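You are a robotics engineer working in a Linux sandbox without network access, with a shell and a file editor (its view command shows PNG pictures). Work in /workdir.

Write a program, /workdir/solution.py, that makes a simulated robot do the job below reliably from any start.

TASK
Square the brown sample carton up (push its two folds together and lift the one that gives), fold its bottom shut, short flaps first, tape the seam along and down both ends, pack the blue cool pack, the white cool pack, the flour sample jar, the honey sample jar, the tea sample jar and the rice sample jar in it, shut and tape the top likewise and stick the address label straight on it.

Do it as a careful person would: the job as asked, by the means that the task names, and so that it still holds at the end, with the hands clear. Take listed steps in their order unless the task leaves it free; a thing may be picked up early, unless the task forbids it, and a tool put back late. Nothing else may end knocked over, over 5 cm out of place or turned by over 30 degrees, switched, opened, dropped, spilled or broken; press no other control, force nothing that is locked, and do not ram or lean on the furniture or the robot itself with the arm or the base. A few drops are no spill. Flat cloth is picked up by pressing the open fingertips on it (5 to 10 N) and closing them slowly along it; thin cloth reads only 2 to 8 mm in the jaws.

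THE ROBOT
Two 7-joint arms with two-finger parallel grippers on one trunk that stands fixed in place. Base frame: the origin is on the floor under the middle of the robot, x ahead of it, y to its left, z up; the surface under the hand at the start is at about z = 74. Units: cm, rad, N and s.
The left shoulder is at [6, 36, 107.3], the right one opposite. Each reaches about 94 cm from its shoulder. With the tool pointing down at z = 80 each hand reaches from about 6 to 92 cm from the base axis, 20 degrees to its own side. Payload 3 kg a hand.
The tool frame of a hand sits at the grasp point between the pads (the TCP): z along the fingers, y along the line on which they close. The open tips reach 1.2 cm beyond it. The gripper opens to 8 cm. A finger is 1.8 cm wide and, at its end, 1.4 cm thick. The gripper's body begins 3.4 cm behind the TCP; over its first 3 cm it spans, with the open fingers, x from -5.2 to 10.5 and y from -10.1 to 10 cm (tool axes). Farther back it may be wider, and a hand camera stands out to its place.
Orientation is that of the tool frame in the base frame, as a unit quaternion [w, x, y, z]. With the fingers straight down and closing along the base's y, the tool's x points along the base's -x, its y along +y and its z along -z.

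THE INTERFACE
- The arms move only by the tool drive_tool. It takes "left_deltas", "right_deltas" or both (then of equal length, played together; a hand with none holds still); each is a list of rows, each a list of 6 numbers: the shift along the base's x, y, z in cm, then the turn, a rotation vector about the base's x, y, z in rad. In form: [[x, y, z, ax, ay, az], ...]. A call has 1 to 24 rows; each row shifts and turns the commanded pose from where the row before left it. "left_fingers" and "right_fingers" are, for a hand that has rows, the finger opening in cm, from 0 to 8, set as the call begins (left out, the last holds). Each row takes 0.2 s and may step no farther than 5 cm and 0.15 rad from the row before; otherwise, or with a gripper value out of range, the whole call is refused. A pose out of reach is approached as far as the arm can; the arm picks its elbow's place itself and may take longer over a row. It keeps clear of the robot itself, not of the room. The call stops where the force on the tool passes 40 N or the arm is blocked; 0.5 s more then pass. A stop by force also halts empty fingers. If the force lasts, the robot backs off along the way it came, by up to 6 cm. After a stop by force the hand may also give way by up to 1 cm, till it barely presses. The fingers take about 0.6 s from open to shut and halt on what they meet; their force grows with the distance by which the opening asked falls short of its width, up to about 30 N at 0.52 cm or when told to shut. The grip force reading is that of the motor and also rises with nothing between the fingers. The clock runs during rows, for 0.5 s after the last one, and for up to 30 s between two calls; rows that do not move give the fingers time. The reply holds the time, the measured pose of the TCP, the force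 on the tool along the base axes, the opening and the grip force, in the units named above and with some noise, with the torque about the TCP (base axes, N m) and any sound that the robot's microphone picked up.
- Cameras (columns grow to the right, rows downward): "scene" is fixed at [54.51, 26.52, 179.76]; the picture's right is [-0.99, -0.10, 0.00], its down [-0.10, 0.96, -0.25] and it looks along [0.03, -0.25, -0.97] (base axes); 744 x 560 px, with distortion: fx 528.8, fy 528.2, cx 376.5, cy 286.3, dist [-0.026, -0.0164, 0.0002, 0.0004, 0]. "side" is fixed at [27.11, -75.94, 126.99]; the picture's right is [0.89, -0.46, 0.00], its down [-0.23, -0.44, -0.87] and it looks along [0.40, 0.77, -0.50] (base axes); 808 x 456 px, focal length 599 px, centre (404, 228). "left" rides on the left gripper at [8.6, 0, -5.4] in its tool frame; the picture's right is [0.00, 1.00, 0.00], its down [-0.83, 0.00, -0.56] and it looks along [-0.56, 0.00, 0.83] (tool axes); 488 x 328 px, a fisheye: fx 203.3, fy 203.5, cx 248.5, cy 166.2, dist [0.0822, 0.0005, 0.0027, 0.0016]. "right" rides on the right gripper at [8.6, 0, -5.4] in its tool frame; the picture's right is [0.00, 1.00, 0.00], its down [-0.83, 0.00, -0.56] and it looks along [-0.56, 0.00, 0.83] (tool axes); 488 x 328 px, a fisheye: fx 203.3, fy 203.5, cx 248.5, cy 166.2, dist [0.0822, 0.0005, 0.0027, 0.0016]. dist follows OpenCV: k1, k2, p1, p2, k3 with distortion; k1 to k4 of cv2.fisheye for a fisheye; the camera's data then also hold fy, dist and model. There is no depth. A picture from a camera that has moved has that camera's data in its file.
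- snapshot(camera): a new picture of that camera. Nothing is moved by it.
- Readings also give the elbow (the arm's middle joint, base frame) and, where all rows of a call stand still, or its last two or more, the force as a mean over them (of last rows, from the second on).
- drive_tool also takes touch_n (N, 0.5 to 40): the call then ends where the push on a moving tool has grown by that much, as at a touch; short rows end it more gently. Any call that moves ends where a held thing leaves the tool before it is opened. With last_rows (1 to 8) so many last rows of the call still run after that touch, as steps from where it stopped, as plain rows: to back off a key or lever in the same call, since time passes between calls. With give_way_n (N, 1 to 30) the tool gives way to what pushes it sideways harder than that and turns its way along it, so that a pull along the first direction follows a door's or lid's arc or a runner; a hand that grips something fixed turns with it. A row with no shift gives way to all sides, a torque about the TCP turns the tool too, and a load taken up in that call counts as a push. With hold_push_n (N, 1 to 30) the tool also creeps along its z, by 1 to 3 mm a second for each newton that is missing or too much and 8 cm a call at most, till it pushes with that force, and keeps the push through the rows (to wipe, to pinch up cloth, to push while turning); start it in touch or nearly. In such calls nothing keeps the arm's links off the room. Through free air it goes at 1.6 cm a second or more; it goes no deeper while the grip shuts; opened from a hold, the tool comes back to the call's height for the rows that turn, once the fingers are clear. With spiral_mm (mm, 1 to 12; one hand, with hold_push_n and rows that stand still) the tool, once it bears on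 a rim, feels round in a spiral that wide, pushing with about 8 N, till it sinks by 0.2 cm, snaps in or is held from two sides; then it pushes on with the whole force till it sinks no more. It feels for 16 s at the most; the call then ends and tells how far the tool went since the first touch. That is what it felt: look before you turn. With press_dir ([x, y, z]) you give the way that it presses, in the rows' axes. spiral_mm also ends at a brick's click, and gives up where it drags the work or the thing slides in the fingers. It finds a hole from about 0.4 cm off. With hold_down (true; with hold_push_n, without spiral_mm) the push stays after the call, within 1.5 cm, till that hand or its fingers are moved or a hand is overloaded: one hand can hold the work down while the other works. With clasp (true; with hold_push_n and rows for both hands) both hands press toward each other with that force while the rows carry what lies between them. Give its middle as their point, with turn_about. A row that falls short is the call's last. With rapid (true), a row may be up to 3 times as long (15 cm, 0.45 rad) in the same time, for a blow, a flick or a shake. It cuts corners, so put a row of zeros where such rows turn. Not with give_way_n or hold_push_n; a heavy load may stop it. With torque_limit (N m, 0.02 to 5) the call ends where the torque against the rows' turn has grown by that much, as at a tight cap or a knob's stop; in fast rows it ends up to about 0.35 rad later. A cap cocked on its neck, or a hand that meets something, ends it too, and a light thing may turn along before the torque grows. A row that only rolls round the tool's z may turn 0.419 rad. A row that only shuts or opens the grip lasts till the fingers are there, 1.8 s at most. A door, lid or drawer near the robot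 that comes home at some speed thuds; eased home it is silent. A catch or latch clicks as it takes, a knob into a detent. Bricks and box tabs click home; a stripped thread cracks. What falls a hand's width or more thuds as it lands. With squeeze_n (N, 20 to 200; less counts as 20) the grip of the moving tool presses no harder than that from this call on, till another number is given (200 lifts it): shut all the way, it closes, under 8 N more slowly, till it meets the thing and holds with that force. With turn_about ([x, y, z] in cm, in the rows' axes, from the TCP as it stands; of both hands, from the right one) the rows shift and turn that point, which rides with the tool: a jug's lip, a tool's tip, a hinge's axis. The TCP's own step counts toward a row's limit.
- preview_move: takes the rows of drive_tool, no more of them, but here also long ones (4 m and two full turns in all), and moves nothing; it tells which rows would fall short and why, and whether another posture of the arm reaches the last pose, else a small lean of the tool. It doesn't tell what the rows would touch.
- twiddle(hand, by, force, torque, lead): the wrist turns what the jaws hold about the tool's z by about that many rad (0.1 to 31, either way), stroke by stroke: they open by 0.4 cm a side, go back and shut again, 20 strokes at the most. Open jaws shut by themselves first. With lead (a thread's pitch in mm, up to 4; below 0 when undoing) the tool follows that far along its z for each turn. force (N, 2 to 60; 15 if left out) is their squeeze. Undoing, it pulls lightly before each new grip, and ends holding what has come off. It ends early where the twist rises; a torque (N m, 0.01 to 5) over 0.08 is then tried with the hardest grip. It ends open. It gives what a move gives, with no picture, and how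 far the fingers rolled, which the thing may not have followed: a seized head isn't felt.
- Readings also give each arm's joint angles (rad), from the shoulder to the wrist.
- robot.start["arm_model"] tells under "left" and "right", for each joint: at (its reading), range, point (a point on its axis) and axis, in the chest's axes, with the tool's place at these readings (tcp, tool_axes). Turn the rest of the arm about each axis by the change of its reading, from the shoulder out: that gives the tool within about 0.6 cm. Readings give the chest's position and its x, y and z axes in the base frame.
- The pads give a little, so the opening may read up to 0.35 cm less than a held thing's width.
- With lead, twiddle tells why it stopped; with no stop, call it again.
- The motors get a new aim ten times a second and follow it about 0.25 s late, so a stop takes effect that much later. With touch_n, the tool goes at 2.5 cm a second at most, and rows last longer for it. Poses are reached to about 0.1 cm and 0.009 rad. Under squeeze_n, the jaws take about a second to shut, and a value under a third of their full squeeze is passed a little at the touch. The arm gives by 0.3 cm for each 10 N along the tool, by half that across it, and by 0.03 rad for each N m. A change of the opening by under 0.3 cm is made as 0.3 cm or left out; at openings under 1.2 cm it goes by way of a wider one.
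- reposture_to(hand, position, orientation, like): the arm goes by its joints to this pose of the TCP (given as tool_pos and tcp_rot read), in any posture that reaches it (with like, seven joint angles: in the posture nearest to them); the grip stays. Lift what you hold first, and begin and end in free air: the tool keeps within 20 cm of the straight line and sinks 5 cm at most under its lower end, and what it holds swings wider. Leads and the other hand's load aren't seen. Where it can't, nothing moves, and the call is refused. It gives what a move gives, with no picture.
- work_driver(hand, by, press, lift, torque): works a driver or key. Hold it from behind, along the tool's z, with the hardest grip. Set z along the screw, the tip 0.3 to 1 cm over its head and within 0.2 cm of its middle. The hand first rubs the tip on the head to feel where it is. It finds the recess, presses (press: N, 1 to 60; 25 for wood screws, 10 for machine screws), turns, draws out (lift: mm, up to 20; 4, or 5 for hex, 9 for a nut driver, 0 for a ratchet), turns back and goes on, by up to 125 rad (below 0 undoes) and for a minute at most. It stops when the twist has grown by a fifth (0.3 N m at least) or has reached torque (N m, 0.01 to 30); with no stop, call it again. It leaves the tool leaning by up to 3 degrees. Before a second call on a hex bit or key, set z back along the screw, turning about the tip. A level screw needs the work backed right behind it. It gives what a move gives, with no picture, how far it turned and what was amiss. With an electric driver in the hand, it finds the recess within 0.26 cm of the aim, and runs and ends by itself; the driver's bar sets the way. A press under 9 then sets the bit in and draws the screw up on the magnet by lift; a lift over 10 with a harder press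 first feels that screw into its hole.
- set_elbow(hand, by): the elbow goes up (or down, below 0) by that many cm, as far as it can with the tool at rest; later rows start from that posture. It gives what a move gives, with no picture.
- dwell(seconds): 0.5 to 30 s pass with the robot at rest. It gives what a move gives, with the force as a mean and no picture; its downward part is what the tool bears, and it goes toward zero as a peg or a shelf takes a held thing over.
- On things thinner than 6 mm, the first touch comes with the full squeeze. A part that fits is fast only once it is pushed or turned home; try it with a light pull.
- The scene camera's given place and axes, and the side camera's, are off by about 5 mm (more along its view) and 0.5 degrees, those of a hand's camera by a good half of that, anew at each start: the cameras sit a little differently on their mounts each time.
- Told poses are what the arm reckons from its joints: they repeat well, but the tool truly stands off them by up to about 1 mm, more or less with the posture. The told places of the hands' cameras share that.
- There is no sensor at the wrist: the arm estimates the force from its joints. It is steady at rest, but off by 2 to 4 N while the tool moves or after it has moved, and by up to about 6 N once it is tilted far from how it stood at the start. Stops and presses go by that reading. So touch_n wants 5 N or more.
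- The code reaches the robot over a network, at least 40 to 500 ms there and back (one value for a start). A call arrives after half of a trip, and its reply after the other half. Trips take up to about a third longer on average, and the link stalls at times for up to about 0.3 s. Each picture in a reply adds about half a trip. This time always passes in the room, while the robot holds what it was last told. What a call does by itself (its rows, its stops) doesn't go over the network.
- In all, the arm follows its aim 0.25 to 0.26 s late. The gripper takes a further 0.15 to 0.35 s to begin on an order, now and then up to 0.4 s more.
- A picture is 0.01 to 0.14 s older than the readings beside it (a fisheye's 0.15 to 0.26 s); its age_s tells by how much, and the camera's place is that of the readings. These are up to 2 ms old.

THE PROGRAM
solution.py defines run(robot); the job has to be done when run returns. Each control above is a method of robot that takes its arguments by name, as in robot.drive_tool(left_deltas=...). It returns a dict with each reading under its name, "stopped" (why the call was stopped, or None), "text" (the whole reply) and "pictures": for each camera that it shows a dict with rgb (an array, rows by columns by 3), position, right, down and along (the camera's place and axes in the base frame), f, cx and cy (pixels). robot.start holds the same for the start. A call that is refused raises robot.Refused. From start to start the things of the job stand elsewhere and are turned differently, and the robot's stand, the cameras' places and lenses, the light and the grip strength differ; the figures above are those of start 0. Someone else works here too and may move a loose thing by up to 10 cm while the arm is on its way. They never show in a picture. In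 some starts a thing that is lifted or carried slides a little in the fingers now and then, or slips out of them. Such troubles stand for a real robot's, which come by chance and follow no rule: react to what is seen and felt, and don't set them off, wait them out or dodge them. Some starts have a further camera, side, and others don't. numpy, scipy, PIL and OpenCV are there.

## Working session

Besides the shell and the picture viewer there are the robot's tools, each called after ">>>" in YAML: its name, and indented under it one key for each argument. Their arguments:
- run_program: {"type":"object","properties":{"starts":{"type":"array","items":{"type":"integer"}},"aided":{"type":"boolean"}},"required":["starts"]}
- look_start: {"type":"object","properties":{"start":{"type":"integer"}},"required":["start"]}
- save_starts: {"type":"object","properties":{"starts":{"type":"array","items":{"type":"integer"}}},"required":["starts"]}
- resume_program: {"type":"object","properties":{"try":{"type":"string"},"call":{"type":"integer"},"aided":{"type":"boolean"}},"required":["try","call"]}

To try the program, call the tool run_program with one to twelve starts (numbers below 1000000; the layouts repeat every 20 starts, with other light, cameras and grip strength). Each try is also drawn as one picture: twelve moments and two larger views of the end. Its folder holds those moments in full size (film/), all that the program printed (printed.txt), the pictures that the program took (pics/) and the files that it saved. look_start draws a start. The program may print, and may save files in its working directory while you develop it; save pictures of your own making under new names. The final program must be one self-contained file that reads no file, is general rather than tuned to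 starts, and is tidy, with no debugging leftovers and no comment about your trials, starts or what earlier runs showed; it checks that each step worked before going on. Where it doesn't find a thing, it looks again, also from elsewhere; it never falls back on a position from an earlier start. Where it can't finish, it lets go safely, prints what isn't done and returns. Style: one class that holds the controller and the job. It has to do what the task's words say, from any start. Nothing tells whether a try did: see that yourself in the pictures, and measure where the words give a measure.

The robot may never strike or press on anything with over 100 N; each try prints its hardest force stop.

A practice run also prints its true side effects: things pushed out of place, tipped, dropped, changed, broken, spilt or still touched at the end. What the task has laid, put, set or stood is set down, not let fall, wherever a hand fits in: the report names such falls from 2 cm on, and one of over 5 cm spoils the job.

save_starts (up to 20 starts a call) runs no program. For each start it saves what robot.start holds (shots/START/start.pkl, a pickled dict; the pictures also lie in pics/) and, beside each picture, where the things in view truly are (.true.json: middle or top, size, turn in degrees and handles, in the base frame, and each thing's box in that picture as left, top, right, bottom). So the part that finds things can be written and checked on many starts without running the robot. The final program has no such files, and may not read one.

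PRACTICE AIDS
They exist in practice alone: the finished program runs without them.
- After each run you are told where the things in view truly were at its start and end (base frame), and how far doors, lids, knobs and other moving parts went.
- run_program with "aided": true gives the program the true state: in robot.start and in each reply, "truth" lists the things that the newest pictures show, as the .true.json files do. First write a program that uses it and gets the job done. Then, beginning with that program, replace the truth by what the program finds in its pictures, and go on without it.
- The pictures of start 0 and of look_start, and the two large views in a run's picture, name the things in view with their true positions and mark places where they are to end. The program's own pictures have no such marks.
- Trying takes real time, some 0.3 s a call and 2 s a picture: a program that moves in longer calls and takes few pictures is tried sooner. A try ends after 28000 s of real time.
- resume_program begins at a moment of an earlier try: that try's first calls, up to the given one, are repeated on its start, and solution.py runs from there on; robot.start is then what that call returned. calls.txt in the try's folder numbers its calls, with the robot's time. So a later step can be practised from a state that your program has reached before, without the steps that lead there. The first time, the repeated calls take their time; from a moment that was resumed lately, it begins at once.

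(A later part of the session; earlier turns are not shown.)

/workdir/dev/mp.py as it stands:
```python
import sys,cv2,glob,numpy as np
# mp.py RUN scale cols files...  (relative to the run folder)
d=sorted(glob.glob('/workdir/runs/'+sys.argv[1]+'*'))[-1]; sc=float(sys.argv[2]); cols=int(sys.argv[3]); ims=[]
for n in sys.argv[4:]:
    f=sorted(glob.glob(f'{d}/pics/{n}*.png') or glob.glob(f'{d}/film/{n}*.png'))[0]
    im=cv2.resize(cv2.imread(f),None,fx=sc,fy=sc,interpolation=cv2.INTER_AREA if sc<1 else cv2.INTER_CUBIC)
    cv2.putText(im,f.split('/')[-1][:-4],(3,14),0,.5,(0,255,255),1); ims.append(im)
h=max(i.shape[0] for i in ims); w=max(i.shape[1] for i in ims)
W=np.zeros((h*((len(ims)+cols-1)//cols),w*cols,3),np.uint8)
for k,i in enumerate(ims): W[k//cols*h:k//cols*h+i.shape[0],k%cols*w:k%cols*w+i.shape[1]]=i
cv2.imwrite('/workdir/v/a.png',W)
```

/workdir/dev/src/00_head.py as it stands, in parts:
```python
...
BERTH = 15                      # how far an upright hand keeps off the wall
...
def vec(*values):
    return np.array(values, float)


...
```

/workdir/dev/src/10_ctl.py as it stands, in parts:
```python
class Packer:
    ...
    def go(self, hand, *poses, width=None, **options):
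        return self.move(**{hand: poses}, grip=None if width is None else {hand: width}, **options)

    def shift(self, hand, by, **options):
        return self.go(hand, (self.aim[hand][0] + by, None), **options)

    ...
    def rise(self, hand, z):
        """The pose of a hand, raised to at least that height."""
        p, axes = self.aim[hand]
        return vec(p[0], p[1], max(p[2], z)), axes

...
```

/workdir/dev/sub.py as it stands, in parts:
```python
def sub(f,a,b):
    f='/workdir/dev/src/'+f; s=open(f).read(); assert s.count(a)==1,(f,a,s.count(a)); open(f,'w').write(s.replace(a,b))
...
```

```bash
cd /workdir/dev; cut -c1-150 /workdir/runs/078_start178/log.txt | head -62; ls /workdir/runs/078_start178/pics | head -8; python3 mp.py 078_start178 1 2 $(ls /workdir/runs/078_start178/pics | grep -E 'side.png|scene.png' | head -2 | sed 's/.png//')
```

```text
== square at call 36 qL [ 0.4  0.8  0.4  1.8  0.4  0.2 -1.4] qR [ 0.1  0.  -0.2  2.4  0.2  0.7 -0.2]
START C[54.2, -25.7, 74.8]y-90t3 lw=77 [('left', array([ 54. , -12.1,  76.3]), array([-0.,  3., -0.])), ('right', array([ 53.9, -36.8,  94. ]), array(
[39] 108s square L[54.0,-12.1,76.3] F[-1,2,0] w4.0 R[53.9,-36.8,94.0] F[1,-2,1] w8.0 C[54.2,-25.6,74.8]y-90t3 lw=77
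[40] 109s square R[53.9,-36.8,94.0] F[1,-2,0] w8.0 C[54.2,-25.6,74.8]y-90t3 lw=77
[41] 110s square R[53.9,-37.2,97.0] F[3,-2,-1] w8.0 C[54.2,-25.4,76.4]y-90t11 lw=66
[42] 112s square L[54.0,-12.1,76.3] F[-1,3,0] w4.0 C[54.2,-25.4,76.4]y-90t11 lw=66
[43] 113s square L[54.0,-10.8,78.9] F[0,2,0] w4.0 C[54.2,-22.7,74.2]y-90t0 lw=24
[44] 114s square R[53.9,-37.1,106.0] F[1,-1,-1] w8.0 C[54.2,-22.7,74.2]y-90t0 lw=20
[45] 116s square L[54.1,-10.7,106.0] F[0,2,0] w4.0 C[54.2,-22.7,74.2]y-90t0 lw=20
[46] 117s square L[54.0,-10.7,110.0] F[0,2,0] w4.0 R[53.9,-37.2,110.0] F[0,0,0] w8.0 C[54.2,-22.7,74.2]y-90t0 lw=20
[47] 119s square L[54.0,-10.8,110.0] F[1,2,1] w4.0 R[48.0,-48.0,110.0] F[4,2,2] w8.0 C[54.2,-22.7,74.2]y-90t0 lw=20
[48] 121s square L[48.0,28.1,110.0] F[2,1,2] w4.0 R[48.0,-48.0,110.0] F[0,0,0] w8.0 C[54.2,-22.7,74.2]y-90t0
[49] 124s square L[48.0,28.0,110.0] F[1,2,3] w4.0 R[49.6,-7.3,112.0] F[1,-1,0] w8.0 C[54.2,-22.7,74.2]y-90t0 lw=20
[50] 125s square R[49.5,-7.4,112.0] F[2,-1,-2] w8.0 C[54.2,-22.7,74.2]y-90t0 lw=20
   note spot flat carton 0.46 [ 54.2 -31.6   0.1] None err [-0.  -0.4  0.1] 
[52] 127s square L[48.0,28.0,110.0] F[1,1,1] w4.0 R[50.2,-31.6,112.0] F[0,0,1] w8.0 C[54.2,-22.7,74.2]y-90t0 lw=20
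[53] 128s square R[50.1,-31.5,112.0] F[0,-1,1] w8.0 C[54.2,-22.7,74.2]y-90t0 lw=20
   note spot flat carton 0.46 [ 54.  -31.7   0. ] None err [-0.2 -0.5  0. ] 
   note fold 18.94130133985348 [0. 0. 0.]
[55] 133s square L[54.0,-8.1,78.0] F[0,2,0] w4.0 R[54.0,-50.5,78.7] F[4,-2,0] w8.0 C[54.2,-22.3,74.2]y-90t0 lw=10
[56] 134s square L[54.0,-8.1,75.4] F[0,1,2] w4.0 R[54.0,-50.5,76.9] F[1,1,6] w8.0 C[54.2,-22.3,74.2]y-90t0 lw=4
[57] 136s square L[54.0,-9.6,75.5] F[0,2,2] w4.0 R[54.0,-49.1,76.6] F[0,-3,0] w8.0 C[54.2,-22.6,74.2]y-90t0 lw=4
[58] 138s square L[54.1,-9.6,75.5] F[0,3,1] w4.0 R[54.0,-49.0,76.6] F[2,-1,0] w8.0 C[54.2,-22.6,74.2]y-90t0 lw=4
[59] 138s square L[54.0,-9.7,75.5] F[0,3,1] w4.0 R[54.0,-48.9,76.6] F[1,-1,1] w8.0 C[54.2,-22.7,74.2]y-90t0 lw=4
[60] 140s square L[54.0,-9.8,75.5] F[0,2,1] w4.0 R[54.0,-48.8,76.6] F[0,-1,1] w8.0 C[54.2,-22.8,74.2]y-90t0 lw=4
[61] 141s square L[54.0,-10.0,75.5] F[-1,4,1] w4.0 R[54.0,-48.7,76.6] F[1,0,0] w8.0 C[54.2,-23.0,74.2]y-90t0 lw=4
[62] 142s square L[54.0,-10.0,75.5] F[-1,3,2] w4.0 R[54.0,-48.6,76.5] F[2,0,0] w8.0 C[54.2,-23.0,74.2]y-90t0 lw=4
[63] 143s square L[54.0,-10.1,75.5] F[-1,2,1] w4.0 R[54.0,-48.5,76.5] F[0,-1,1] w8.0 C[54.2,-23.1,74.2]y-90t0 lw=4
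[64] 144s square L[54.0,-10.3,75.5] F[0,2,0] w4.0 R[54.0,-48.4,76.5] F[0,0,0] w8.0 C[54.2,-23.3,74.2]y-90t0 lw=4
[65] 145s square L[54.0,-10.2,75.5] F[0,3,0] w4.0 R[54.0,-48.4,76.5] F[0,-3,-1] w8.0 C[54.2,-23.2,74.2]y-90t0 lw=4
[66] 146s square L[54.0,-10.3,75.5] F[0,6,0] w4.0 R[54.0,-48.4,76.6] F[0,-6,-1] w8.0 C[54.2,-23.2,74.2]y-90t0 lw=4
[67] 148s square L[54.0,-10.4,75.5] F[0,4,0] w4.0 R[54.0,-48.1,79.6] F[1,-2,0] w8.0 C[54.2,-23.4,74.2]y-90t0 lw=14
[68] 149s square L[54.0,-10.3,75.5] F[-1,6,1] w4.0 R[54.0,-48.0,79.6] F[2,-4,1] w8.0 C[54.2,-23.3,74.2]y-90t0 lw=14
[69] 150s square L[54.1,-10.2,75.5] F[-2,7,2] w4.0 R[54.0,-48.0,79.6] F[1,-4,2] w8.0 C[54.3,-23.3,74.2]y-90t0 lw=14
[70] 151s square L[54.1,-10.2,75.5] F[-2,9,3] w4.0 R[54.1,-47.8,79.7] F[0,-9,0] w8.0 C[54.3,-23.1,74.2]y-90t0 lw=14
[71] 152s square L[54.1,-10.1,75.5] F[-2,11,4] w4.0 R[54.0,-47.7,79.7] F[0,-14,3] w8.0 C[54.3,-23.1,74.2]y-90t0 lw=14
[72] 153s square L[54.1,-10.0,75.5] F[-2,13,5] w4.0 R[54.1,-47.7,79.7] F[1,-15,4] w8.0 C[54.3,-23.0,74.2]y-90t0 lw=14
[73] 154s square L[54.1,-9.9,75.5] F[-2,16,5] w4.0 R[54.0,-47.5,79.8] F[0,-18,4] w8.0 C[54.3,-22.9,74.2]y-90t0 lw=15
[74] 160s square L[54.0,-12.2,76.2] F[0,2,-1] w4.0 R[54.0,-38.2,93.7] F[1,0,0] w8.0 C[53.7,-25.8,75.4]y-92t4 lw=76
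[75] 161s square L[54.0,-12.2,76.2] F[-2,5,2] w4.0 R[54.0,-36.7,94.0] F[1,-3,0] w8.0 C[54.2,-25.8,74.9]y-90t3 lw=78
[76] 162s square L[54.1,-12.0,76.1] F[-1,9,6] w4.0 R[54.0,-36.2,93.2] F[1,-7,2] w8.0 C[54.2,-25.8,74.5]y-90t1 lw=82
[77] 163s square R[54.0,-36.2,92.7] F[1,-3,0] w8.0 C[54.2,-25.9,74.2]y-90t0 lw=83
[78] 164s square R[54.0,-36.2,92.5] F[0,-5,4] w8.0 C[54.2,-25.9,74.2]y-90t0 lw=84
[79] 165s square R[54.1,-36.2,92.3] F[0,-7,7] w8.0 C[54.2,-25.9,74.2]y-90t0 lw=84
[80] 166s square R[54.1,-36.3,92.2] F[-1,-7,14] w8.0 C[54.2,-25.9,74.2]y-90t0 lw=84
[81] 167s square R[54.1,-36.3,92.2] F[-1,-6,16] w8.0 C[54.2,-25.9,74.2]y-90t0 lw=84
[82] 168s square R[54.1,-36.3,92.2] F[-2,-6,19] w8.0 C[54.2,-25.9,74.2]y-90t0 lw=84
[83] 169s square R[54.1,-36.3,92.2] F[-4,-7,21] w8.0 C[54.2,-25.9,74.2]y-90t0 lw=84
[84] 170s square R[54.1,-36.3,92.2] F[-2,-8,21] w8.0 C[54.2,-25.9,74.2]y-90t0 lw=84
[85] 172s square L[54.0,-11.2,75.9] F[-2,2,-1] w4.0 C[54.2,-25.9,74.2]y-90t0 lw=84
[86] 174s square L[54.0,4.9,100.7] F[2,2,1] w4.0 C[54.3,-25.9,74.2]y-90t0
[87] 175s square R[54.2,-35.0,92.3] F[-1,-1,22] w8.0 C[54.3,-25.9,74.2]y-90t0
   note angle 86.0
[88] 176s square R[54.1,-33.7,92.3] F[-3,-3,20] w8.0 C[54.3,-25.9,74.2]y-90t0
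   note angle 90.0
[89] 177s square R[54.2,-32.5,92.2] F[-1,-1,21] w8.0 C[54.3,-25.9,74.2]y-90t0
   note angle 94.0
[90] 178s square R[54.1,-31.2,92.0] F[1,0,18] w8.0 C[54.3,-25.9,74.2]y-90t0
   note angle 98.0
[91] 180s square R[54.2,-30.0,91.8] F[-1,3,16] w8.0 C[54.3,-25.9,74.2]y-90t0
   note angle 102.0
[92] 181s square R[54.1,-28.9,91.4] F[2,2,12] w8.0 C[54.3,-25.9,74.2]y-90t0
079_side.json
079_side.png
080_scene.json
080_scene.png
095_right.json
095_right.png
099_right.json
099_right.png
```

View /workdir/v/a.png

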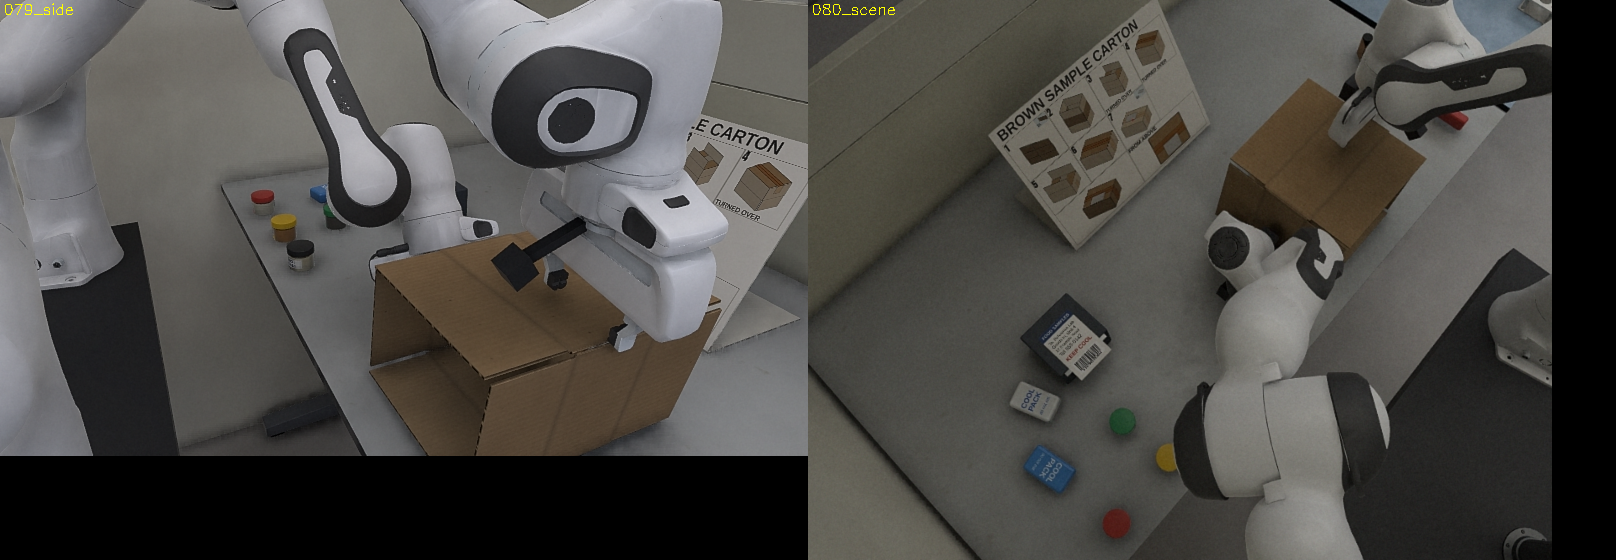

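```bash
cd /workdir/dev; wc -l src/*; cat src/40_pack.py
```

```text
  113 src/00_head.py
  237 src/10_ctl.py
   68 src/15_cam.py
  254 src/17_fit.py
  556 src/30_work.py
  259 src/40_pack.py
   95 src/50_label.py
   57 src/60_job.py
  109 src/80_dev.py
   16 src/82_truth.py
    2 src/89_run.py
 1766 total
    # ------------------------------------------------------------------ packing

    def carton_body(self, margin):
        return placed(block(LONG + margin, SHORT + margin, TABLE, 93), vec(*self.middle[:2], self.yaw))

    def obstacles(self, but, margin=1.2):
        """The corners of the wall, of all that stands on the table and of the carton with a margin round it."""
        bodies = [block(120, 5, TABLE, 200) + (self.wall + 4.5) * Y]
        bodies += [placed(BODIES[name], place) for name, place in self.places.items() if name != but]
        return bodies if self.middle is None else bodies + [self.carton_body(margin)]

    @staticmethod
    def room(points, bodies):
        """How far points stay, sideways, from the bodies that reach up to them."""
        least = 20.
        for body in bodies:
            outline = cv2.convexHull(body[:, :2].astype(np.float32))
            for x, y, _ in points[points[:, 2] < body[:, 2].max() + .5]:
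                least = min(least, -cv2.pointPolygonTest(outline, (x, y), True))
        return least

    @staticmethod
    def underside(p, axes, width):
        """Points on the fingers, on the underside of the hand, round the wrist and on the forearm's bulge."""
        fingers = [(x, side * (width / 2 + out), z) for x in (-1, 1) for side in (-1, 1)
                   for out, z in ((0, 1.2), (1.4, 1.2), (1.9, -1), (2.6, -2.5))]
        return np.vstack([np.vstack([fingers, PALM, WRIST]) @ axes.T, 12 * Y - 30 * axes[:, 2]]) + p

    @staticmethod
    def spins(x, y):
        """The headings of the camera that the left wrist allows over a place."""
        return bearing(vec(x - 6, y - 36)) + np.arange(-10, 286, 5.)

    def best_grasp(self, name, place, spin, pitch):
        """The grasp with the most room round the hand: its merit, its place, the camera's heading and the opening."""
        x, y, long_way = place
        ways, bodies, tilt, options = self.spins(x, y), self.obstacles(but=name), self.fallen.get(name), []
        if 'pack' in name or tilt == 90:
            ways = [way for way in long_way + np.arange(-720, 721, 180) if ways[0] <= way <= ways[-1]]
        for way in ways:
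            if 'jar' in name:
                p = vec(x, y, 76.4 if tilt else 77.8)
            else:
                p = vec(x, y, 77.8 if tilt else 76.1) + .9 * heading(way)
            awkward = .3 * (1 - cos(way - long_way)) if tilt == 90 and 'jar' in name else abs(way - spin) / 900
            for width in (7.4, 6.4):
                room = self.room(self.underside(p, leaning(heading(way), pitch, heading(way)), width), bodies)
                options.append((min(room, 1.6) + .3 * (width - 7.4) - awkward, p, way, width))
        return max(options, key=lambda option: option[0])

    def best_drag(self, name, spin, pitch, lean):
        """The shift of a thing, and the camera's heading for it, that makes the most room for a grasp."""
        place, bodies, options = self.places[name], self.obstacles(but=name), []
        outline = placed(drum(2.4, TABLE, TABLE)[::4] if 'jar' in name else
                         vec(*[(x, y, TABLE) for x in np.linspace(-4.25, 4.25, 5) for y in (-2.5, 0, 2.5)]), place)
        hands = {way: self.underside(vec(*place[:2], 77.6), leaning(heading(way), lean, heading(way)),
                                     6.4 if 'jar' in name else 1.5) for way in self.spins(*place[:2])[::3]}
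        for shift in (length * heading(angle) for length in (2, 4, 6, 8) for angle in range(0, 360, 20)):
            x, y, _ = place + shift
            if self.edge + 4 < x < 80:
                free = {way: min(self.room(hand + part * shift, bodies) for part in (0, .5, 1))
                        for way, hand in hands.items()}
                way = max(free, key=free.get)
                room = min(free[way], *(self.room(outline + part * shift, bodies) + 1 for part in (.5, 1)))
                merit = self.best_grasp(name, place + shift, spin, pitch)[0]
                options.append((min(room, merit) + merit / 20 - np.linalg.norm(shift) / 40, shift, way))
        return max(options, key=lambda option: option[0])[1:]

    def drag(self, hand, top, shift, width):
        """Slides a flat thing along the table under the fingertips."""
        self.go(hand, (top + 8 * Z, None), (top + 2 * Z, None), (None, None), width=width)
        rest = self.force(hand)
        self.go(hand, (top + 1.4 * Z, None), (None, None), step=.5)
        if not self.press(hand, -Z, 10, 1, stiffness=130, rest=rest):
            raise Trouble('there is nothing to slide under the fingers')
        self.shift(hand, shift, step=.8)
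        self.shift(hand, 8 * Z, step=2)

    def slide_free(self, name, spin, pitch):
        """Slides a jar or a pack to where there is room for its grasp. Close to the wall the hand leans for that."""
        x, y, _ = self.places[name]
        lean = 15 if y > self.wall - BERTH + 1 else 0
        shift, way = self.best_drag(name, spin, pitch, lean)
        self.note('slide', shift, way, lean)
        self.carry('left', vec(x, y, 0), way, lean)
        if 'pack' in name:
            self.drag('left', vec(x, y, 76.4), shift, 1.5)
        else:
            self.go('left', (vec(x, y, 84), None), width=6.4)
            if not self.go('left', (vec(x, y, 77.6), None), step=.5, touch_n=10):
                self.grip('left', 0)
                self.shift('left', shift, step=.8)
            self.grip('left', 6.4)
        self.places[name] = self.places[name] + shift

    def pick(self, name, spin, pitch):
        """Takes a jar or a pack with the left hand."""
        drags, missed = 0, False
        for _ in range(8):
            _, planned, first, width = self.best_grasp(name, self.places[name], spin, pitch)
            self.carry('left', planned, first, pitch)
            self.go('left', (vec(*self.aim['left'][0][:2], 95), None), (None, None), (None, None), width=8)
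            chart = self.look('left')
            for other, *_ in PACKING:
                if other != name and other in self.places:
                    self.spot(other, chart, near=not missed)
            if not self.spot(name, chart):
                self.fallen.setdefault(name, 0)
                self.find(name, 'left', 108)
                continue
            room, p, way, width = self.best_grasp(name, self.places[name], spin, pitch)
            self.note('grasp', room, p, way, width)
            if np.linalg.norm(p - planned) > 4 or room < .7 and self.make_way(name):
                continue
            if room < .7 and ('pack' in name or p[1] > self.wall - 13) and drags < 3 and not self.fallen.get(name):
                drags += 1
                self.slide_free(name, spin, pitch)
            else:
                if abs(way - first) > 20:
                    self.carry('left', p, way, pitch)
                axes = leaning(heading(way), pitch, heading(way))
                self.go('left', (vec(*p[:2], 95), axes), (p + 5.5 * Z, None), width=width)
                landed = self.go('left', (p, None), step=.5, touch_n=10)
                thickness = 4.4 if 'jar' in name else 2.35 if self.fallen.get(name) else 4.95
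                if not landed and abs(self.grip('left', 0) - thickness) < .35:
                    self.held['left'] = name, p, axes
                    self.shift('left', 3 * Z, step=1.5)
                    return
                self.grip('left', width)
                self.fallen.setdefault(name, 0)
                missed = True
        raise Trouble(f'the {name} was not grasped')

    def tip(self, name):
        """Sets the held jar on its rim where there is room, so that it tips on by a right angle as it is let go."""
        def pose(x, y, way):
            return vec(x, y, 77.1), leaning(-heading(way), 58, heading(way))

        def merit(place):
            p, axes = pose(*place)
            points = np.vstack([self.underside(p, axes, 7.4), placed(drum(4, TABLE, TABLE)[::6], place)])
            return min(self.room(points, bodies), 3) - np.linalg.norm(p - self.aim['left'][0]) / 40

        bodies = self.obstacles(but=name)
        place = max((vec(6, 36, way + turn) + reach * heading(way) for reach in range(42, 57, 2)
                     for way in range(-48, 1, 4) for turn in (90, 120, 150, 180)
                     if 6 + reach * cos(way) > self.edge + 7), key=merit)
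        p, axes = pose(*place)
        self.carry('left', p * (1, 1, 0), place[2])
        self.go('left', (p + 18 * Z, axes), (p + 2.5 * Z, axes), step=3)
        self.go('left', (p - .6 * Z, axes), step=.3, touch_n=8)
        self.grip('left', 7.4)
        del self.held['left']
        self.places[name] = place
        self.go('left', (p - 3 * axes[:, 2] + 2 * Z, None), (p + 18 * Z, None),
                (p + 29 * Z, frame(-Z, heading(place[2]))))
        self.find(name, 'left', 104)

    def look_inside(self):
        """Looks into the open carton. Tells whether a thing lies in it that did not at the last such find."""
        picture = self.view('left', *self.at(0, 4.6, 108), spin=0)
        along, across = (grid[..., None] for grid in np.meshgrid(np.arange(-12, 12.1, .25), np.arange(-8.5, 8.6, .25)))
        points = self.at(0, 0, 77.5) + along * self.along + across * self.across
        rgb = cv2.GaussianBlur(self.colours(picture, points), (0, 0), 1)
        floor = np.log(rgb / np.median(rgb, axis=(0, 1)))
        area = np.inf
        if self.floor is not None:
            change = floor - self.floor
            change = np.linalg.norm(change - .6 * change.mean(axis=2, keepdims=True), axis=2)
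            area = ndimage.binary_opening(change > .22, np.ones((6, 6))).sum() / 16
        self.note('inside', round(area, 1))
        if area > 11:
            self.floor = floor
        return area > 11

    def make_way(self, name):
        """Slides the carton to the right if a thing lies close to its left. Tells whether it did."""
        x, y, _ = self.places[name]
        if self.room(vec((x, y, TABLE)), [self.carton_body(0)]) > 12 or not y > self.middle[1] > LANE - 8:
            return False
        self.swivel(self.work_place - 16 * Y, WORK)
        self.retire('right')
        return True

    def retrieve(self, name):
        """Finds a thing that has slipped. Tells whether it lies outside the carton."""
        if self.room(vec((*self.places[name][:2], TABLE)), [self.carton_body(0)]) < 8 and self.look_inside():
            return False
        self.make_way(name)
        self.find(name, 'left', 108)
        self.make_way(name)
        return True

    def inside(self, lane, along, z, entering=False):
        """The pose of the left hand in a lane of the carton.

        The hand only just fits in. It leans away from the robot, which keeps the wrist off the flaps.
        """
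        camera, lateral = heading(self.yaw - 90 * lane), (3.7 if lane > 0 else -2.4) - .7 * lane * entering
        lean = rot(self.across, np.interp(along, [1.8, 2.5], [0, -10]))
        return self.at(along, lateral, z), lean @ leaning(camera, 6 * lane, camera)

    def stow(self, name, lane, spot, rim):
        """Sets a thing down at a spot in a lane of the carton, and shoves it on till its rim stands as given."""
        spin, pitch = WORK - 90 * lane, 6 * lane
        if name in self.fallen and not self.retrieve(name):
            del self.places[name]
            self.swivel(self.work_place, WORK)
            self.retire('right')
            return
        self.pick(name, spin, min(pitch, 0))
        for _ in range(4):
            if 'jar' in name and self.fallen.get(name):
                self.tip(name)
                self.pick(name, spin, min(pitch, 0))
        width, beside = self.width('left'), vec(self.work_place[0], LANE + LONG + 14, LOW)
        low = 78.75 if 'jar' in name or self.fallen.get(name) else 77.3
        p, axes = self.rise('left', LOW)
        corner = vec(p[0], max(p[1], beside[1]), LOW)
        if min(self.room(self.underside(q, axes, 5), [self.carton_body(0)]) for q in np.linspace(p, corner, 12)) > 0:
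            self.go('left', (p, None), (corner, None), (beside, None))
        self.carry('left', beside, spin, pitch, LOW if np.linalg.norm(self.aim['left'][0] - beside) < 1 else HIGH)
        self.swivel(self.work_place, WORK)
        self.retire('right')
        self.go('left', self.rise('left', 100), self.inside(lane, 0, 100, True))
        self.go('left', (None, None), (None, None))
        if self.go('left', self.inside(lane, 0, 86, True), self.inside(lane, 0, 84), (None, None), step=1, touch_n=14):
            raise Trouble('the hand does not fit into the carton')
        stacked = self.go('left', *[self.inside(lane, spot, low + up) for up in (2, .5)], step=.5, touch_n=10)
        if not stacked:
            self.go('left', self.inside(lane, spot, low), step=.5)
        self.grip('left', width + 1.1)
        del self.held['left']
        self.places[name], self.fallen[name] = vec(*self.middle[:2], 0), 0
        self.go('left', self.inside(lane, spot, 84 if stacked else 81.5), step=2)
        if rim and not stacked:
            self.shove(lane, rim, min(low, 78.1))
        self.go('left', self.inside(lane, 0, 84), *[self.inside(lane, 0, z, True) for z in (86, 100)], step=3)
        if not self.look_inside():
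            raise Trouble(f'the {name} is not seen in the carton')
        del self.places[name]

    def shove(self, lane, rim, z):
        """Pushes a thing toward an end of the carton: with the shut fingers, then by opening them."""
        behind, opening = -1.75 if rim > 0 else 2.5, float(np.clip(2 * (abs(rim) - 2.6), 0, 8))
        self.go('left', self.inside(lane, 0, 81.5), self.inside(lane, behind, 81.5), (None, None), width=0, step=1)
        ahead = rim - np.sign(rim) * (opening / 2 + 1.4)
        blocked = self.go('left', self.inside(lane, behind, z), self.inside(lane, ahead, z), step=.5, touch_n=12)
        self.note('shove', blocked)
        if opening and not blocked:
            self.grip('left', opening)
            self.go('left', self.inside(lane, 0, z), (None, None), width=opening - 1.5)
        self.go('left', (self.aim['left'][0] + 3 * Z, None), self.inside(lane, 0, 82), step=2)

    def ready_to_pack(self):
        self.swivel(self.work_place, WORK)
        self.check_carton()
        self.look_inside()
```

```bash
cd /workdir/dev; cat src/10_ctl.py; cat x14.py; grep -n "def handy" -A75 src/30_work.py
```

```text
class Packer:
    """Controls the two arms and does the job."""

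    def __init__(self, robot):
        self.robot = robot
        self.now = robot.start
        self.aim = {hand: self.pose(hand) for hand in HANDS}
        self.arms, self.chest = robot.start['arm_model'], vec(*robot.start['chest position'])
        self.heard = ''
        self.mounts = {hand: 0 * X for hand in HANDS}  # how far the hands' cameras sit from their told places
        self.edge, self.back, self.wall = 22, 112, 53
        self.work_place = self.tape_place = self.gun_home = self.gun_park = None
        self.places = {}  # x, y and heading of the things on the table
        self.fallen = {}  # things that have slipped, with the tilt at which they lie
        self.held = {}    # for a hand, its load and the pose in which it took that
        self.middle, self.yaw, self.level = None, WORK, BOTTOM_UP
        self.shape = None  # the carton's half length, half width and height while it is a plain block
        self.floor = None  # the colours in the open carton at the last look
        self.taped = set()  # the stretches of the seam on which the tape has taken hold
        self.label_side, self.label = 0, None
        self.gun_taken, self.gun_turn, self.gun_sunk, self.gun_reach = None, np.eye(3), 0, 0

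    # ------------------------------------------------------------------ moving and feeling

    def pose(self, hand):
        w, x, y, z = self.now[hand + '_tcp_rot']
        return vec(*self.now[hand + '_tool_pos']), Rotation.from_quat([x, y, z, w]).as_matrix()

    def force(self, hand):
        return vec(*self.now[hand + '_force'])

    def width(self, hand):
        return self.now[hand + '_gripper_width']

    def call(self, name, **args):
        """Uses one of the robot's controls, and keeps track of what is heard and of what slips from the hands."""
        try:
            reply = getattr(self.robot, name)(**args)
        except self.robot.Refused as refusal:
            raise Trouble(refusal) from None
        if 'left_tool_pos' in reply:
            self.now = reply
        self.heard += ''.join(line for line in reply['text'].splitlines() if line.startswith('heard'))
        for hand, (thing, *_) in list(self.held.items()):
            if f'{hand} hand): the held thing left' in reply['text'] or self.width(hand) < 1 and thing != 'label':
                del self.held[hand]
                if thing != 'label':
                    self.places[thing], self.fallen[thing] = vec(*self.pose(hand)[0][:2], self.places[thing][2]), 0
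                raise Trouble(f'the {thing} has slipped')
        return reply

    def move(self, left=None, right=None, step=4., turn=.14, grip=None, roughly=False, **options):
        """Drives the hands through equally many poses (None keeps that part). Tells whether a touch ended it."""
        paths = {hand: path for hand, path in zip(HANDS, (left, right)) if path}
        rows, ends = {hand: [] for hand in paths}, {hand: [] for hand in paths}
        last = dict(self.aim)
        for poses in zip(*paths.values()):
            legs = {}
            for hand, (p, axes) in zip(paths, poses):
                p0, axes0 = last[hand]
                last[hand] = (p0 if p is None else p, axes0 if axes is None else axes)
                legs[hand] = (p0, axes0, last[hand][0] - p0, Rotation.from_matrix(last[hand][1] @ axes0.T).as_rotvec())
            count = max(1, *(int(np.ceil(max(np.linalg.norm(shift) / step, np.linalg.norm(spin) / turn) - 1e-6))
                             for _, _, shift, spin in legs.values()))
            for hand, (p0, axes0, shift, spin) in legs.items():
                for k in range(1, count + 1):
                    rows[hand].append((np.r_[shift, spin] / count).tolist())
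                    ends[hand].append((p0 + shift * k / count,
                                       Rotation.from_rotvec(spin * k / count).as_matrix() @ axes0))
        fingers = {hand + '_fingers': min(float(width), 8) for hand, width in (grip or {}).items()}
        for first in range(0, len(next(iter(rows.values()))), ROWS):
            reply = self.call('drive_tool', **{hand + '_deltas': rows[hand][first:first + ROWS] for hand in paths},
                              **fingers, **options)
            for hand in paths:
                self.aim[hand] = ends[hand][first:first + ROWS][-1]
            short = 'out of reach' in reply['text'] and any(
                np.linalg.norm(self.aim[hand][0] - self.pose(hand)[0]) > .6 for hand in paths)
            if reply['stopped'] or 'out of reach' in reply['text']:
                self.aim.update({hand: self.pose(hand) for hand in (HANDS if reply['stopped'] else paths)})
            if 'as much as was asked' in (reply['stopped'] or ''):
                return True
            if reply['stopped'] or short and not roughly:
                raise Trouble(reply['stopped'] or 'a pose is out of reach')
        return False

    def go(self, hand, *poses, width=None, **options):
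        return self.move(**{hand: poses}, grip=None if width is None else {hand: width}, **options)

    def shift(self, hand, by, **options):
        return self.go(hand, (self.aim[hand][0] + by, None), **options)

    def both(self, poses, **options):
        return self.move([pair[0] for pair in poses], [pair[1] for pair in poses], **options)

    def grip(self, hand, width, **options):
        self.go(hand, *[(None, None)] * 4, width=width, **options)
        return self.width(hand)

    def wait(self, seconds):
        self.call('dwell', seconds=seconds)

    def press(self, hand, way, newtons, reach, stiffness=45., rest=None):
        """Moves along a way in short steps till the hand pushes that hard. Tells whether it meets something."""
        rest = self.force(hand) if rest is None else rest
        gone = 0
        for _ in range(int(reach / .08) + 1):
            lacking = newtons + (self.force(hand) - rest) @ way
            if lacking < 1 or gone >= reach:
                break
            step = float(np.clip(lacking / stiffness, .08, .4))
            self.go(hand, (self.aim[hand][0] + step * way, None), (None, None))
            gone += step
        return (rest - self.force(hand)) @ way > .7 * newtons

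    def retire(self, *hands):
        """Lifts hands clear and takes them to the side."""
        rests = {hand: vec(48, 28 if hand == 'left' else -48, 110) for hand in hands}
        hands = [hand for hand in HANDS[::-1] if hand in rests and np.linalg.norm(self.aim[hand][0] - rests[hand]) > 1]
        if any(self.aim[hand][0][2] < 109 for hand in hands):
            self.move(**{hand: [self.rise(hand, 110)] for hand in hands}, roughly=True)
        for hand in hands:
            self.carry(hand, rests[hand])

    def carry(self, hand, p, spin=180., pitch=0., height=HIGH):
        """Takes a hand over the table to a place, with the camera toward a heading and the elbow up.

        In a plain move the elbow would drift sideways as the wrist turns, and there is a wall beside it. The hand
        stays as far off that wall as it needs for turning.
        """
        if self.aim[hand][0][2] < height - .5:
            self.go(hand, self.rise(hand, height), roughly=True)
        if self.aim[hand][0][1] > self.wall - BERTH + 1:
            self.shift(hand, (self.wall - BERTH - self.aim[hand][0][1]) * Y)
        p = self.in_reach(hand, p[0], min(p[1], self.wall - BERTH), max(p[2], height))
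        side = 1 if hand == 'left' else -1
        inward = np.arctan2(36 - side * p[1], p[0] - 6)
        self.swing(hand, p, leaning(heading(spin), pitch, heading(spin)),
                   [inward, .2, 0, 2, 0, 1, inward + side * np.radians(spin - 180)])

    @staticmethod
    def in_reach(hand, x, y, z):
        """The place at that height and nearest to x and y that a hand reaches with its fingers down."""
        shoulder = vec(6, 36 if hand == 'left' else -36, z)
        offset = vec(x, y, z) - shoulder
        return shoulder + offset * min(1, np.sqrt(79.5 ** 2 - (z - 86) ** 2) / np.linalg.norm(offset))

    def posture(self, hand, p, axes, like):
        """Joint angles for a pose that are like the given ones, but keep the elbow off the wall.

        Close to its shoulder the arm swings its elbow further out to whichever side it is on.
        """
        def misfit(joints):
            tcp, tool, outmost = self.arm(hand, joints)
            return np.r_[tcp - p, 30 * Rotation.from_matrix(tool @ axes.T).as_rotvec(), .2 * (joints - like),
                         max(outmost - bound, 0)]

        bound = np.interp(np.hypot(p[0] - 6, p[1] - 36), [28, 29.5], [38, self.wall - 4])
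        low, high = np.array(self.arms[hand]['range']).T + [[.06], [-.06]]
        return optimize.least_squares(misfit, np.clip(like, low, high), bounds=(low, high), max_nfev=40).x

    def swing(self, hand, p, axes, like, splits=1):
        """Takes a hand to a pose by the arm's joints; in two legs, if the robot finds no way there in one."""
        joints = self.posture(hand, p, axes, like)
        try:
            reply = self.call('reposture_to', hand=hand, position=p.tolist(), like=joints.tolist(),
                              orientation=np.roll(Rotation.from_matrix(axes).as_quat(), 1).tolist())
        except Trouble as trouble:
            if not splits or 'no way' not in str(trouble):
                raise
            halfway = (joints + self.now[hand + '_joint angles']) / 2
            self.swing(hand, (self.aim[hand][0] + p) / 2, self.arm(hand, halfway)[1], halfway, splits - 1)
            return self.swing(hand, p, axes, joints, splits - 1)
        self.aim[hand] = self.pose(hand)
        if reply['stopped']:
            raise Trouble(reply['stopped'])

    def arm(self, hand, joints):
        """The tool's place and axes at these joint angles, and the greatest y that the elbow's housing reaches."""
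        model = self.arms[hand]
        turn, shift, hinges = np.eye(3), self.chest, []
        for point, axis, change in zip(np.array(model['point']), np.array(model['axis']), joints - vec(*model['at'])):
            hinges.append((turn @ point + shift, turn @ axis))
            turn = turn @ rot(axis, np.degrees(change))
            shift = hinges[-1][0] - turn @ point
        elbow, axis = hinges[3]
        return turn @ model['tcp'] + shift, turn @ np.array(model['tool_axes']).T, elbow[1] + 7.2 * abs(axis[1]) + 6.3

    def rise(self, hand, z):
        """The pose of a hand, raised to at least that height."""
        p, axes = self.aim[hand]
        return vec(p[0], p[1], max(p[2], z)), axes

    def set_down(self, hand, p, axes):
        """Lowers a hand's load toward a pose till it stands, and lets go of it."""
        heights = [min(self.aim[hand][0][2], most) for most in (HIGH, p[2] + 8)]
        self.go(hand, *[(self.in_reach(hand, *p[:2], z), axes) for z in heights], step=3, turn=.1)
        self.go(hand, (p, axes), step=.5, touch_n=14)
        self.grip(hand, self.width(hand) + 3)
        del self.held[hand]
        self.shift(hand, 20 * Z)

    def let_go(self):
        """Takes the hands off the work, and puts back what they carry unless it sticks to them."""
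        self.aim = {hand: self.pose(hand) for hand in HANDS}
        self.wait(2)
        for hand in HANDS[::-1]:
            if hand not in self.held:
                self.grip(hand, max(self.width(hand), 2.5), roughly=True)
            fingers = self.aim[hand][1][:, 2]
            taping = hand == 'right' and hand in self.held and fingers[2] > -.5
            self.shift(hand, -(18 if taping else 3) * fingers, step=1.5, roughly=True)
        if self.aim['left'][0][1] < self.aim['right'][0][1]:  # the arms are crossed
            self.go('left', self.rise('left', self.level + 12), roughly=True)
            self.shift('left', 22 * Y, roughly=True)
        for hand in HANDS[::-1]:
            self.go(hand, self.rise(hand, HIGH), roughly=True)
        for hand, (name, p, axes) in list(self.held.items()):
            if name != 'label':
                self.carry(hand, p, bearing(axes[:, 0]) % 360)
                self.set_down(hand, p, axes)
        self.retire(*HANDS)

    # ------------------------------------------------------------------ the carton's frame

    @property
    def along(self):
        """The carton's long axis, toward its left or far end."""
        return heading(self.yaw)

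    @property
    def across(self):
        """The carton's short axis, toward its near or left side."""
        return heading(self.yaw + 90)

    def at(self, along, across, z):
        return vec(*self.middle[:2], z) + along * self.along + across * self.across


_Dev = Dev
class Dev(_Dev):
    def attempt(self, step, *args):
        if not getattr(self, 'begun', False):
            self.begun = True
            self.held = {}
            print('START', self.brief(), [(h, self.pose(h)[0].round(1), self.force(h).round(0)) for h in HANDS])
            self.snap('side'); self.snap('scene')
            exec(CFG.get('pre', ''))
            self.let_go()
        return super().attempt(step, *args)
359:    def handy(self, place):
360-        """Whether the tape gun can be taken where it lies: well within reach, and to the right of the carton."""
361-        p, axes = self.on_handle(place)
362-        return np.hypot(p[0] - 6, p[1] + 36) < 74 and (self.middle is None or (
363-            place[1] < self.middle[1] - 14 and self.room(self.underside(p, axes, 6), [self.carton_body(0)]) > 1.5))
364-
365-    def slide_gun(self, place):
366-        """Slides the tape gun by its roll: out from behind or beside the carton, or else toward where it waits."""
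367-        top, bodies = vec(*place[:2], 79.8), [] if self.middle is None else [self.carton_body(0)]
368-        way = heading(TAPE - 90 if self.room(top[None], bodies) < 10 else bearing(self.gun_park - place))
369-        spin = max((TAPE + turn for turn in (270, 315, 225, 360, 180)), key=lambda spin: min(
370-            self.room(self.underside(top, frame(-Z, heading(spin)), 1.5), bodies), 2))
371-        self.carry('right', top, spin)
372-        self.drag('right', top, self.in_reach('right', *(top + 12 * way)) - top, 1.5)
373-
374-    def take_gun(self):
375-        """Lifts the tape gun from where it lies; if that is an awkward place, it is slid away from there first."""
376-        for _ in range(5):
377-            place = self.find('tape gun', 'right', 100)
378-            if self.handy(place):
379-                break
380-            self.slide_gun(place)
381-        else:
382-            raise Trouble('the tape gun lies out of reach')
383-        p, axes = self.on_handle(place)
384-        least = bearing(p + 36 * Y - 6 * X) + 45  # where the wrist's range begins
385-        spin = (place[2] + 180 - least) % 360 + least
386-        askew = abs(spin - 190) > 60
387-        if askew:
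388-            self.carry('right', p, spin)
389-        self.go('right', (p + 20 * Z, axes), (p + 5 * Z, axes), width=6)
390-        if self.go('right', (p, axes), step=.5, touch_n=12) or not 1.8 < self.grip('right', 0) < 2.5:
391-            self.grip('right', 6)
392-            raise Trouble('the tape gun is not in the fingers')
393-        self.held['right'] = 'tape gun', p + .1 * Z, axes
394-        self.gun_taken, self.gun_turn, self.gun_sunk, self.gun_reach = self.handle_line(), np.eye(3), 0, 17.86
395-        if self.gun_taken is None:
396-            raise Trouble('the tape gun is not seen in the fingers')
397-        self.shift('right', 2.9 * Z, step=1)
398-        if askew:
399-            p, axes = self.on_handle(self.gun_park)
400-            self.carry('right', p)
401-            self.held['right'] = 'tape gun', p + .1 * Z, axes
402-            self.go('right', (p + 2.9 * Z, axes), step=3)
403-
404-    def lay_gun(self, place):
405-        """Lays the tape gun on its side at a place; it is fetched first, if the hand is empty."""
406-        if 'right' not in self.held:
407-            self.take_gun()
408-        else:
409-            self.go('right', self.gun_beside(90), self.gun_beside(0), step=3, turn=.1)
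410-        p, axes = self.on_handle(place)
411-        self.set_down('right', p + .1 * Z, axes)
412-        self.places['tape gun'] = place
413-        x, y, turn = self.find('tape gun', 'right', 100) - place
414-        if np.hypot(x, y) > 2.5 or cos(turn) < cos(15):
415-            raise Trouble('the tape gun does not lie where it was put')
416-
417-    def gun_at(self, along, height, pitch):
418-        """The pose that puts the gun's roller there on the seam's plane, with the handle raised by that angle."""
419-        nose = cos(pitch) * self.along - sin(pitch) * Z
420-        back = sin(pitch) * self.along + cos(pitch) * Z
421-        return self.with_gun(self.at(along, -.2, self.level + height) - self.gun_reach * nose + 3.08 * back,
422-                             frame(np.cross(back, nose), -nose))
423-
424-    def gun_beside(self, roll):
425-        """The pose just over the table beside the carton in which the gun is rolled that far from lying to standing."""
426-        return self.with_gun(vec(self.middle[0] - 5, -53, 79.8 + .08 * roll),
427-                             rot(self.along, roll) @ frame(-Z, -self.along))
428-
429-    def roll_on(self, along, height, pitch, way, reach, rest):
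430-        """Rolls to a place and pushes on from there till more tape is heard to take hold. Tells how far it pushed.
431-
432-        The gun gives in the fingers at little more than the push that the tape needs, and the push then fades.
433-        """
434-        start, axes = self.gun_at(along, height, pitch)
```

```bash
cd /workdir/dev; cp -r src src_ctx15; cat > ed13.py <<'EOF'
from sub import sub
sub('10_ctl.py', """        if self.aim[hand][0][2] < height - .5:
            self.go(hand, self.rise(hand, height), roughly=True)
        if self.aim[hand][0][1] > self.wall - BERTH + 1:
            self.shift(hand, (self.wall - BERTH - self.aim[hand][0][1]) * Y)
""", """        x, y, z = self.aim[hand][0]
        if y > self.wall - BERTH + 1:
            self.go(hand, self.rise(hand, 85), (vec(x, self.wall - BERTH, max(z, height)), None), roughly=True)
        elif z < height - .5:
            self.go(hand, self.rise(hand, height), roughly=True)
""")
EOF
python3 ed13.py; ./b notruth budget=400 from=077_start179:blue until=blue x=x14.py; grep -n "^HIGH\|^LOW\|HIGH =\|HIGH," src/00_head.py; ls /workdir/*/ -d | head -30; ls /workdir/tries 2>/dev/null | tail -5
```

```text
resume 077_start179 call 266
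12:TABLE, LOW, HIGH = 74, 87, 106  # height of the table top, of a hand clear of the loose things, of the carton too
/workdir/__pycache__/
/workdir/dev/
/workdir/pics/
/workdir/runs/
/workdir/shots/
/workdir/start0/
/workdir/v/
```

>>> resume_program:
  try: "076_start179"
  call: 299

```text
start 179: the program ran to its end; ended at 788 s after 79 calls; force stops 1, the hardest at 40 N; side effects: none; picture: runs/079_start179/film.png
truly, at the start (base frame, cm): brown sample carton middle [49.0, -8.5, 74.2], turned -90.0 degrees; blue cool pack middle [52.8, 35.9, 75.2], turned -93.0 degrees; brown sample carton inside top [44.5, -8.5, 82.8], turned -90.0 degrees; white cool pack middle [49.7, 12.4, 75.2], turned 172.0 degrees; flour sample jar middle [67.0, 6.4, 76.0], turned 86.0 degrees; honey sample jar middle [36.9, 12.4, 76.0], turned 59.0 degrees; tea sample jar middle [59.8, 26.7, 76.0], turned 168.0 degrees; rice sample jar middle [40.3, 35.6, 76.0], turned -32.0 degrees; address label middle [62.0, 16.5, 81.5], turned -90.0 degrees; brown sample carton front top flap middle [58.4, -8.5, 74.2], turned to 0.0 degrees (shut 90.0, open 0.0); brown sample carton left top flap middle [58.0, -5.0, 74.9], turned to 0.0 degrees (shut 90.0, open 0.0); brown sample carton left wall middle [49.0, -5.0, 74.9], turned to 2.0 degrees (shut 90.0, open 0.0); brown sample carton back top flap middle [58.4, -25.5, 75.2], turned to 0.0 degrees (shut 90.0, open 0.0); brown sample carton back wall middle [49.0, -25.5, 75.2], turned to 178.0 degrees (shut 90.0, open 0.0); brown sample carton right top flap middle [58.0, -29.0, 74.5], turned to -0.0 degrees (shut 90.0, open 0.0); brown sample carton right wall middle [49.0, -29.0, 74.5], turned to 2.0 degrees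 (shut 90.0, open 0.0)
truly, at the end (base frame, cm): brown sample carton middle [45.2, -19.9, 79.3], turned 90.0 degrees; blue cool pack middle [57.8, -10.7, 75.9], turned -98.0 degrees; brown sample carton inside top [53.9, -19.8, 74.8], turned 90.0 degrees; white cool pack middle [49.7, 12.4, 75.2], turned 172.0 degrees; flour sample jar middle [67.0, 6.4, 76.0], turned 86.0 degrees; honey sample jar middle [36.9, 12.4, 76.0], turned 59.0 degrees; tea sample jar middle [59.8, 26.7, 76.0], turned 168.0 degrees; rice sample jar middle [40.3, 35.6, 76.0], turned -32.0 degrees; address label middle [62.0, 16.5, 81.5], turned -90.0 degrees; brown sample carton front top flap middle [45.3, -19.9, 88.7], turned to 0.2 degrees (shut 90.0, open 0.0); brown sample carton back top flap middle [62.7, -19.5, 88.6], turned to -0.5 degrees (shut 90.0, open 0.0); brown sample carton left top flap middle [54.0, -31.9, 88.3], turned to -0.9 degrees (shut 90.0, open 0.0); brown sample carton right top flap middle [53.9, -7.5, 88.3], turned to -0.0 degrees (shut 90.0, open 0.0); brown sample carton left wall middle [54.0, -31.9, 79.3], turned to 88.8 degrees (shut 90.0, open 0.0); brown sample carton right wall middle [53.9, -7.5, 79.3], turned to 88.8 degrees (shut 90.0, open 0.0); brown sample carton back wall middle [62.6, -19.5, 79.2], turned to 91.2 degrees (shut 90.0, open 0.0)
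truly, parts that move: brown sample carton front top flap turns from 90 (shut) to 0 (open) degrees: 0 at the start, 0 to 1.6 on the way, 0.2 at the end; brown sample carton left top flap turns from 90 (shut) to 0 (open) degrees: 0 at the start, -0.9 to 0 on the way, -0.9 at the end; brown sample carton left wall turns from 90 (shut) to 0 (open) degrees: 2 at the start, 2 to 134.6 on the way, 88.8 at the end; brown sample carton back top flap turns from 90 (shut) to 0 (open) degrees: 0 at the start, -0.5 to 1.2 on the way, -0.5 at the end; brown sample carton back wall turns from 90 (shut) to 0 (open) degrees: 178 at the start, 45.4 to 178 on the way, 91.2 at the end; brown sample carton right top flap turns from 90 (shut) to 0 (open) degrees: -0 at the start, -0 to -0 on the way, -0 at the end; brown sample carton right wall turns from 90 (shut) to 0 (open) degrees: 2 at the start, 2 to 134.6 on the way, 88.8 at the end; brown sample carton right bottom flap turns from 90 (shut) to 0 (open) degrees: -0 at the start, -0 to 147.6 on the way, 89.8 at the end
```

```bash
cd /workdir/dev; cut -c1-220 ../runs/079_start179/printed.txt | tail -40; grep -n "stop" ../runs/079_start179/calls.txt | tail
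```

```text
(no output)
```

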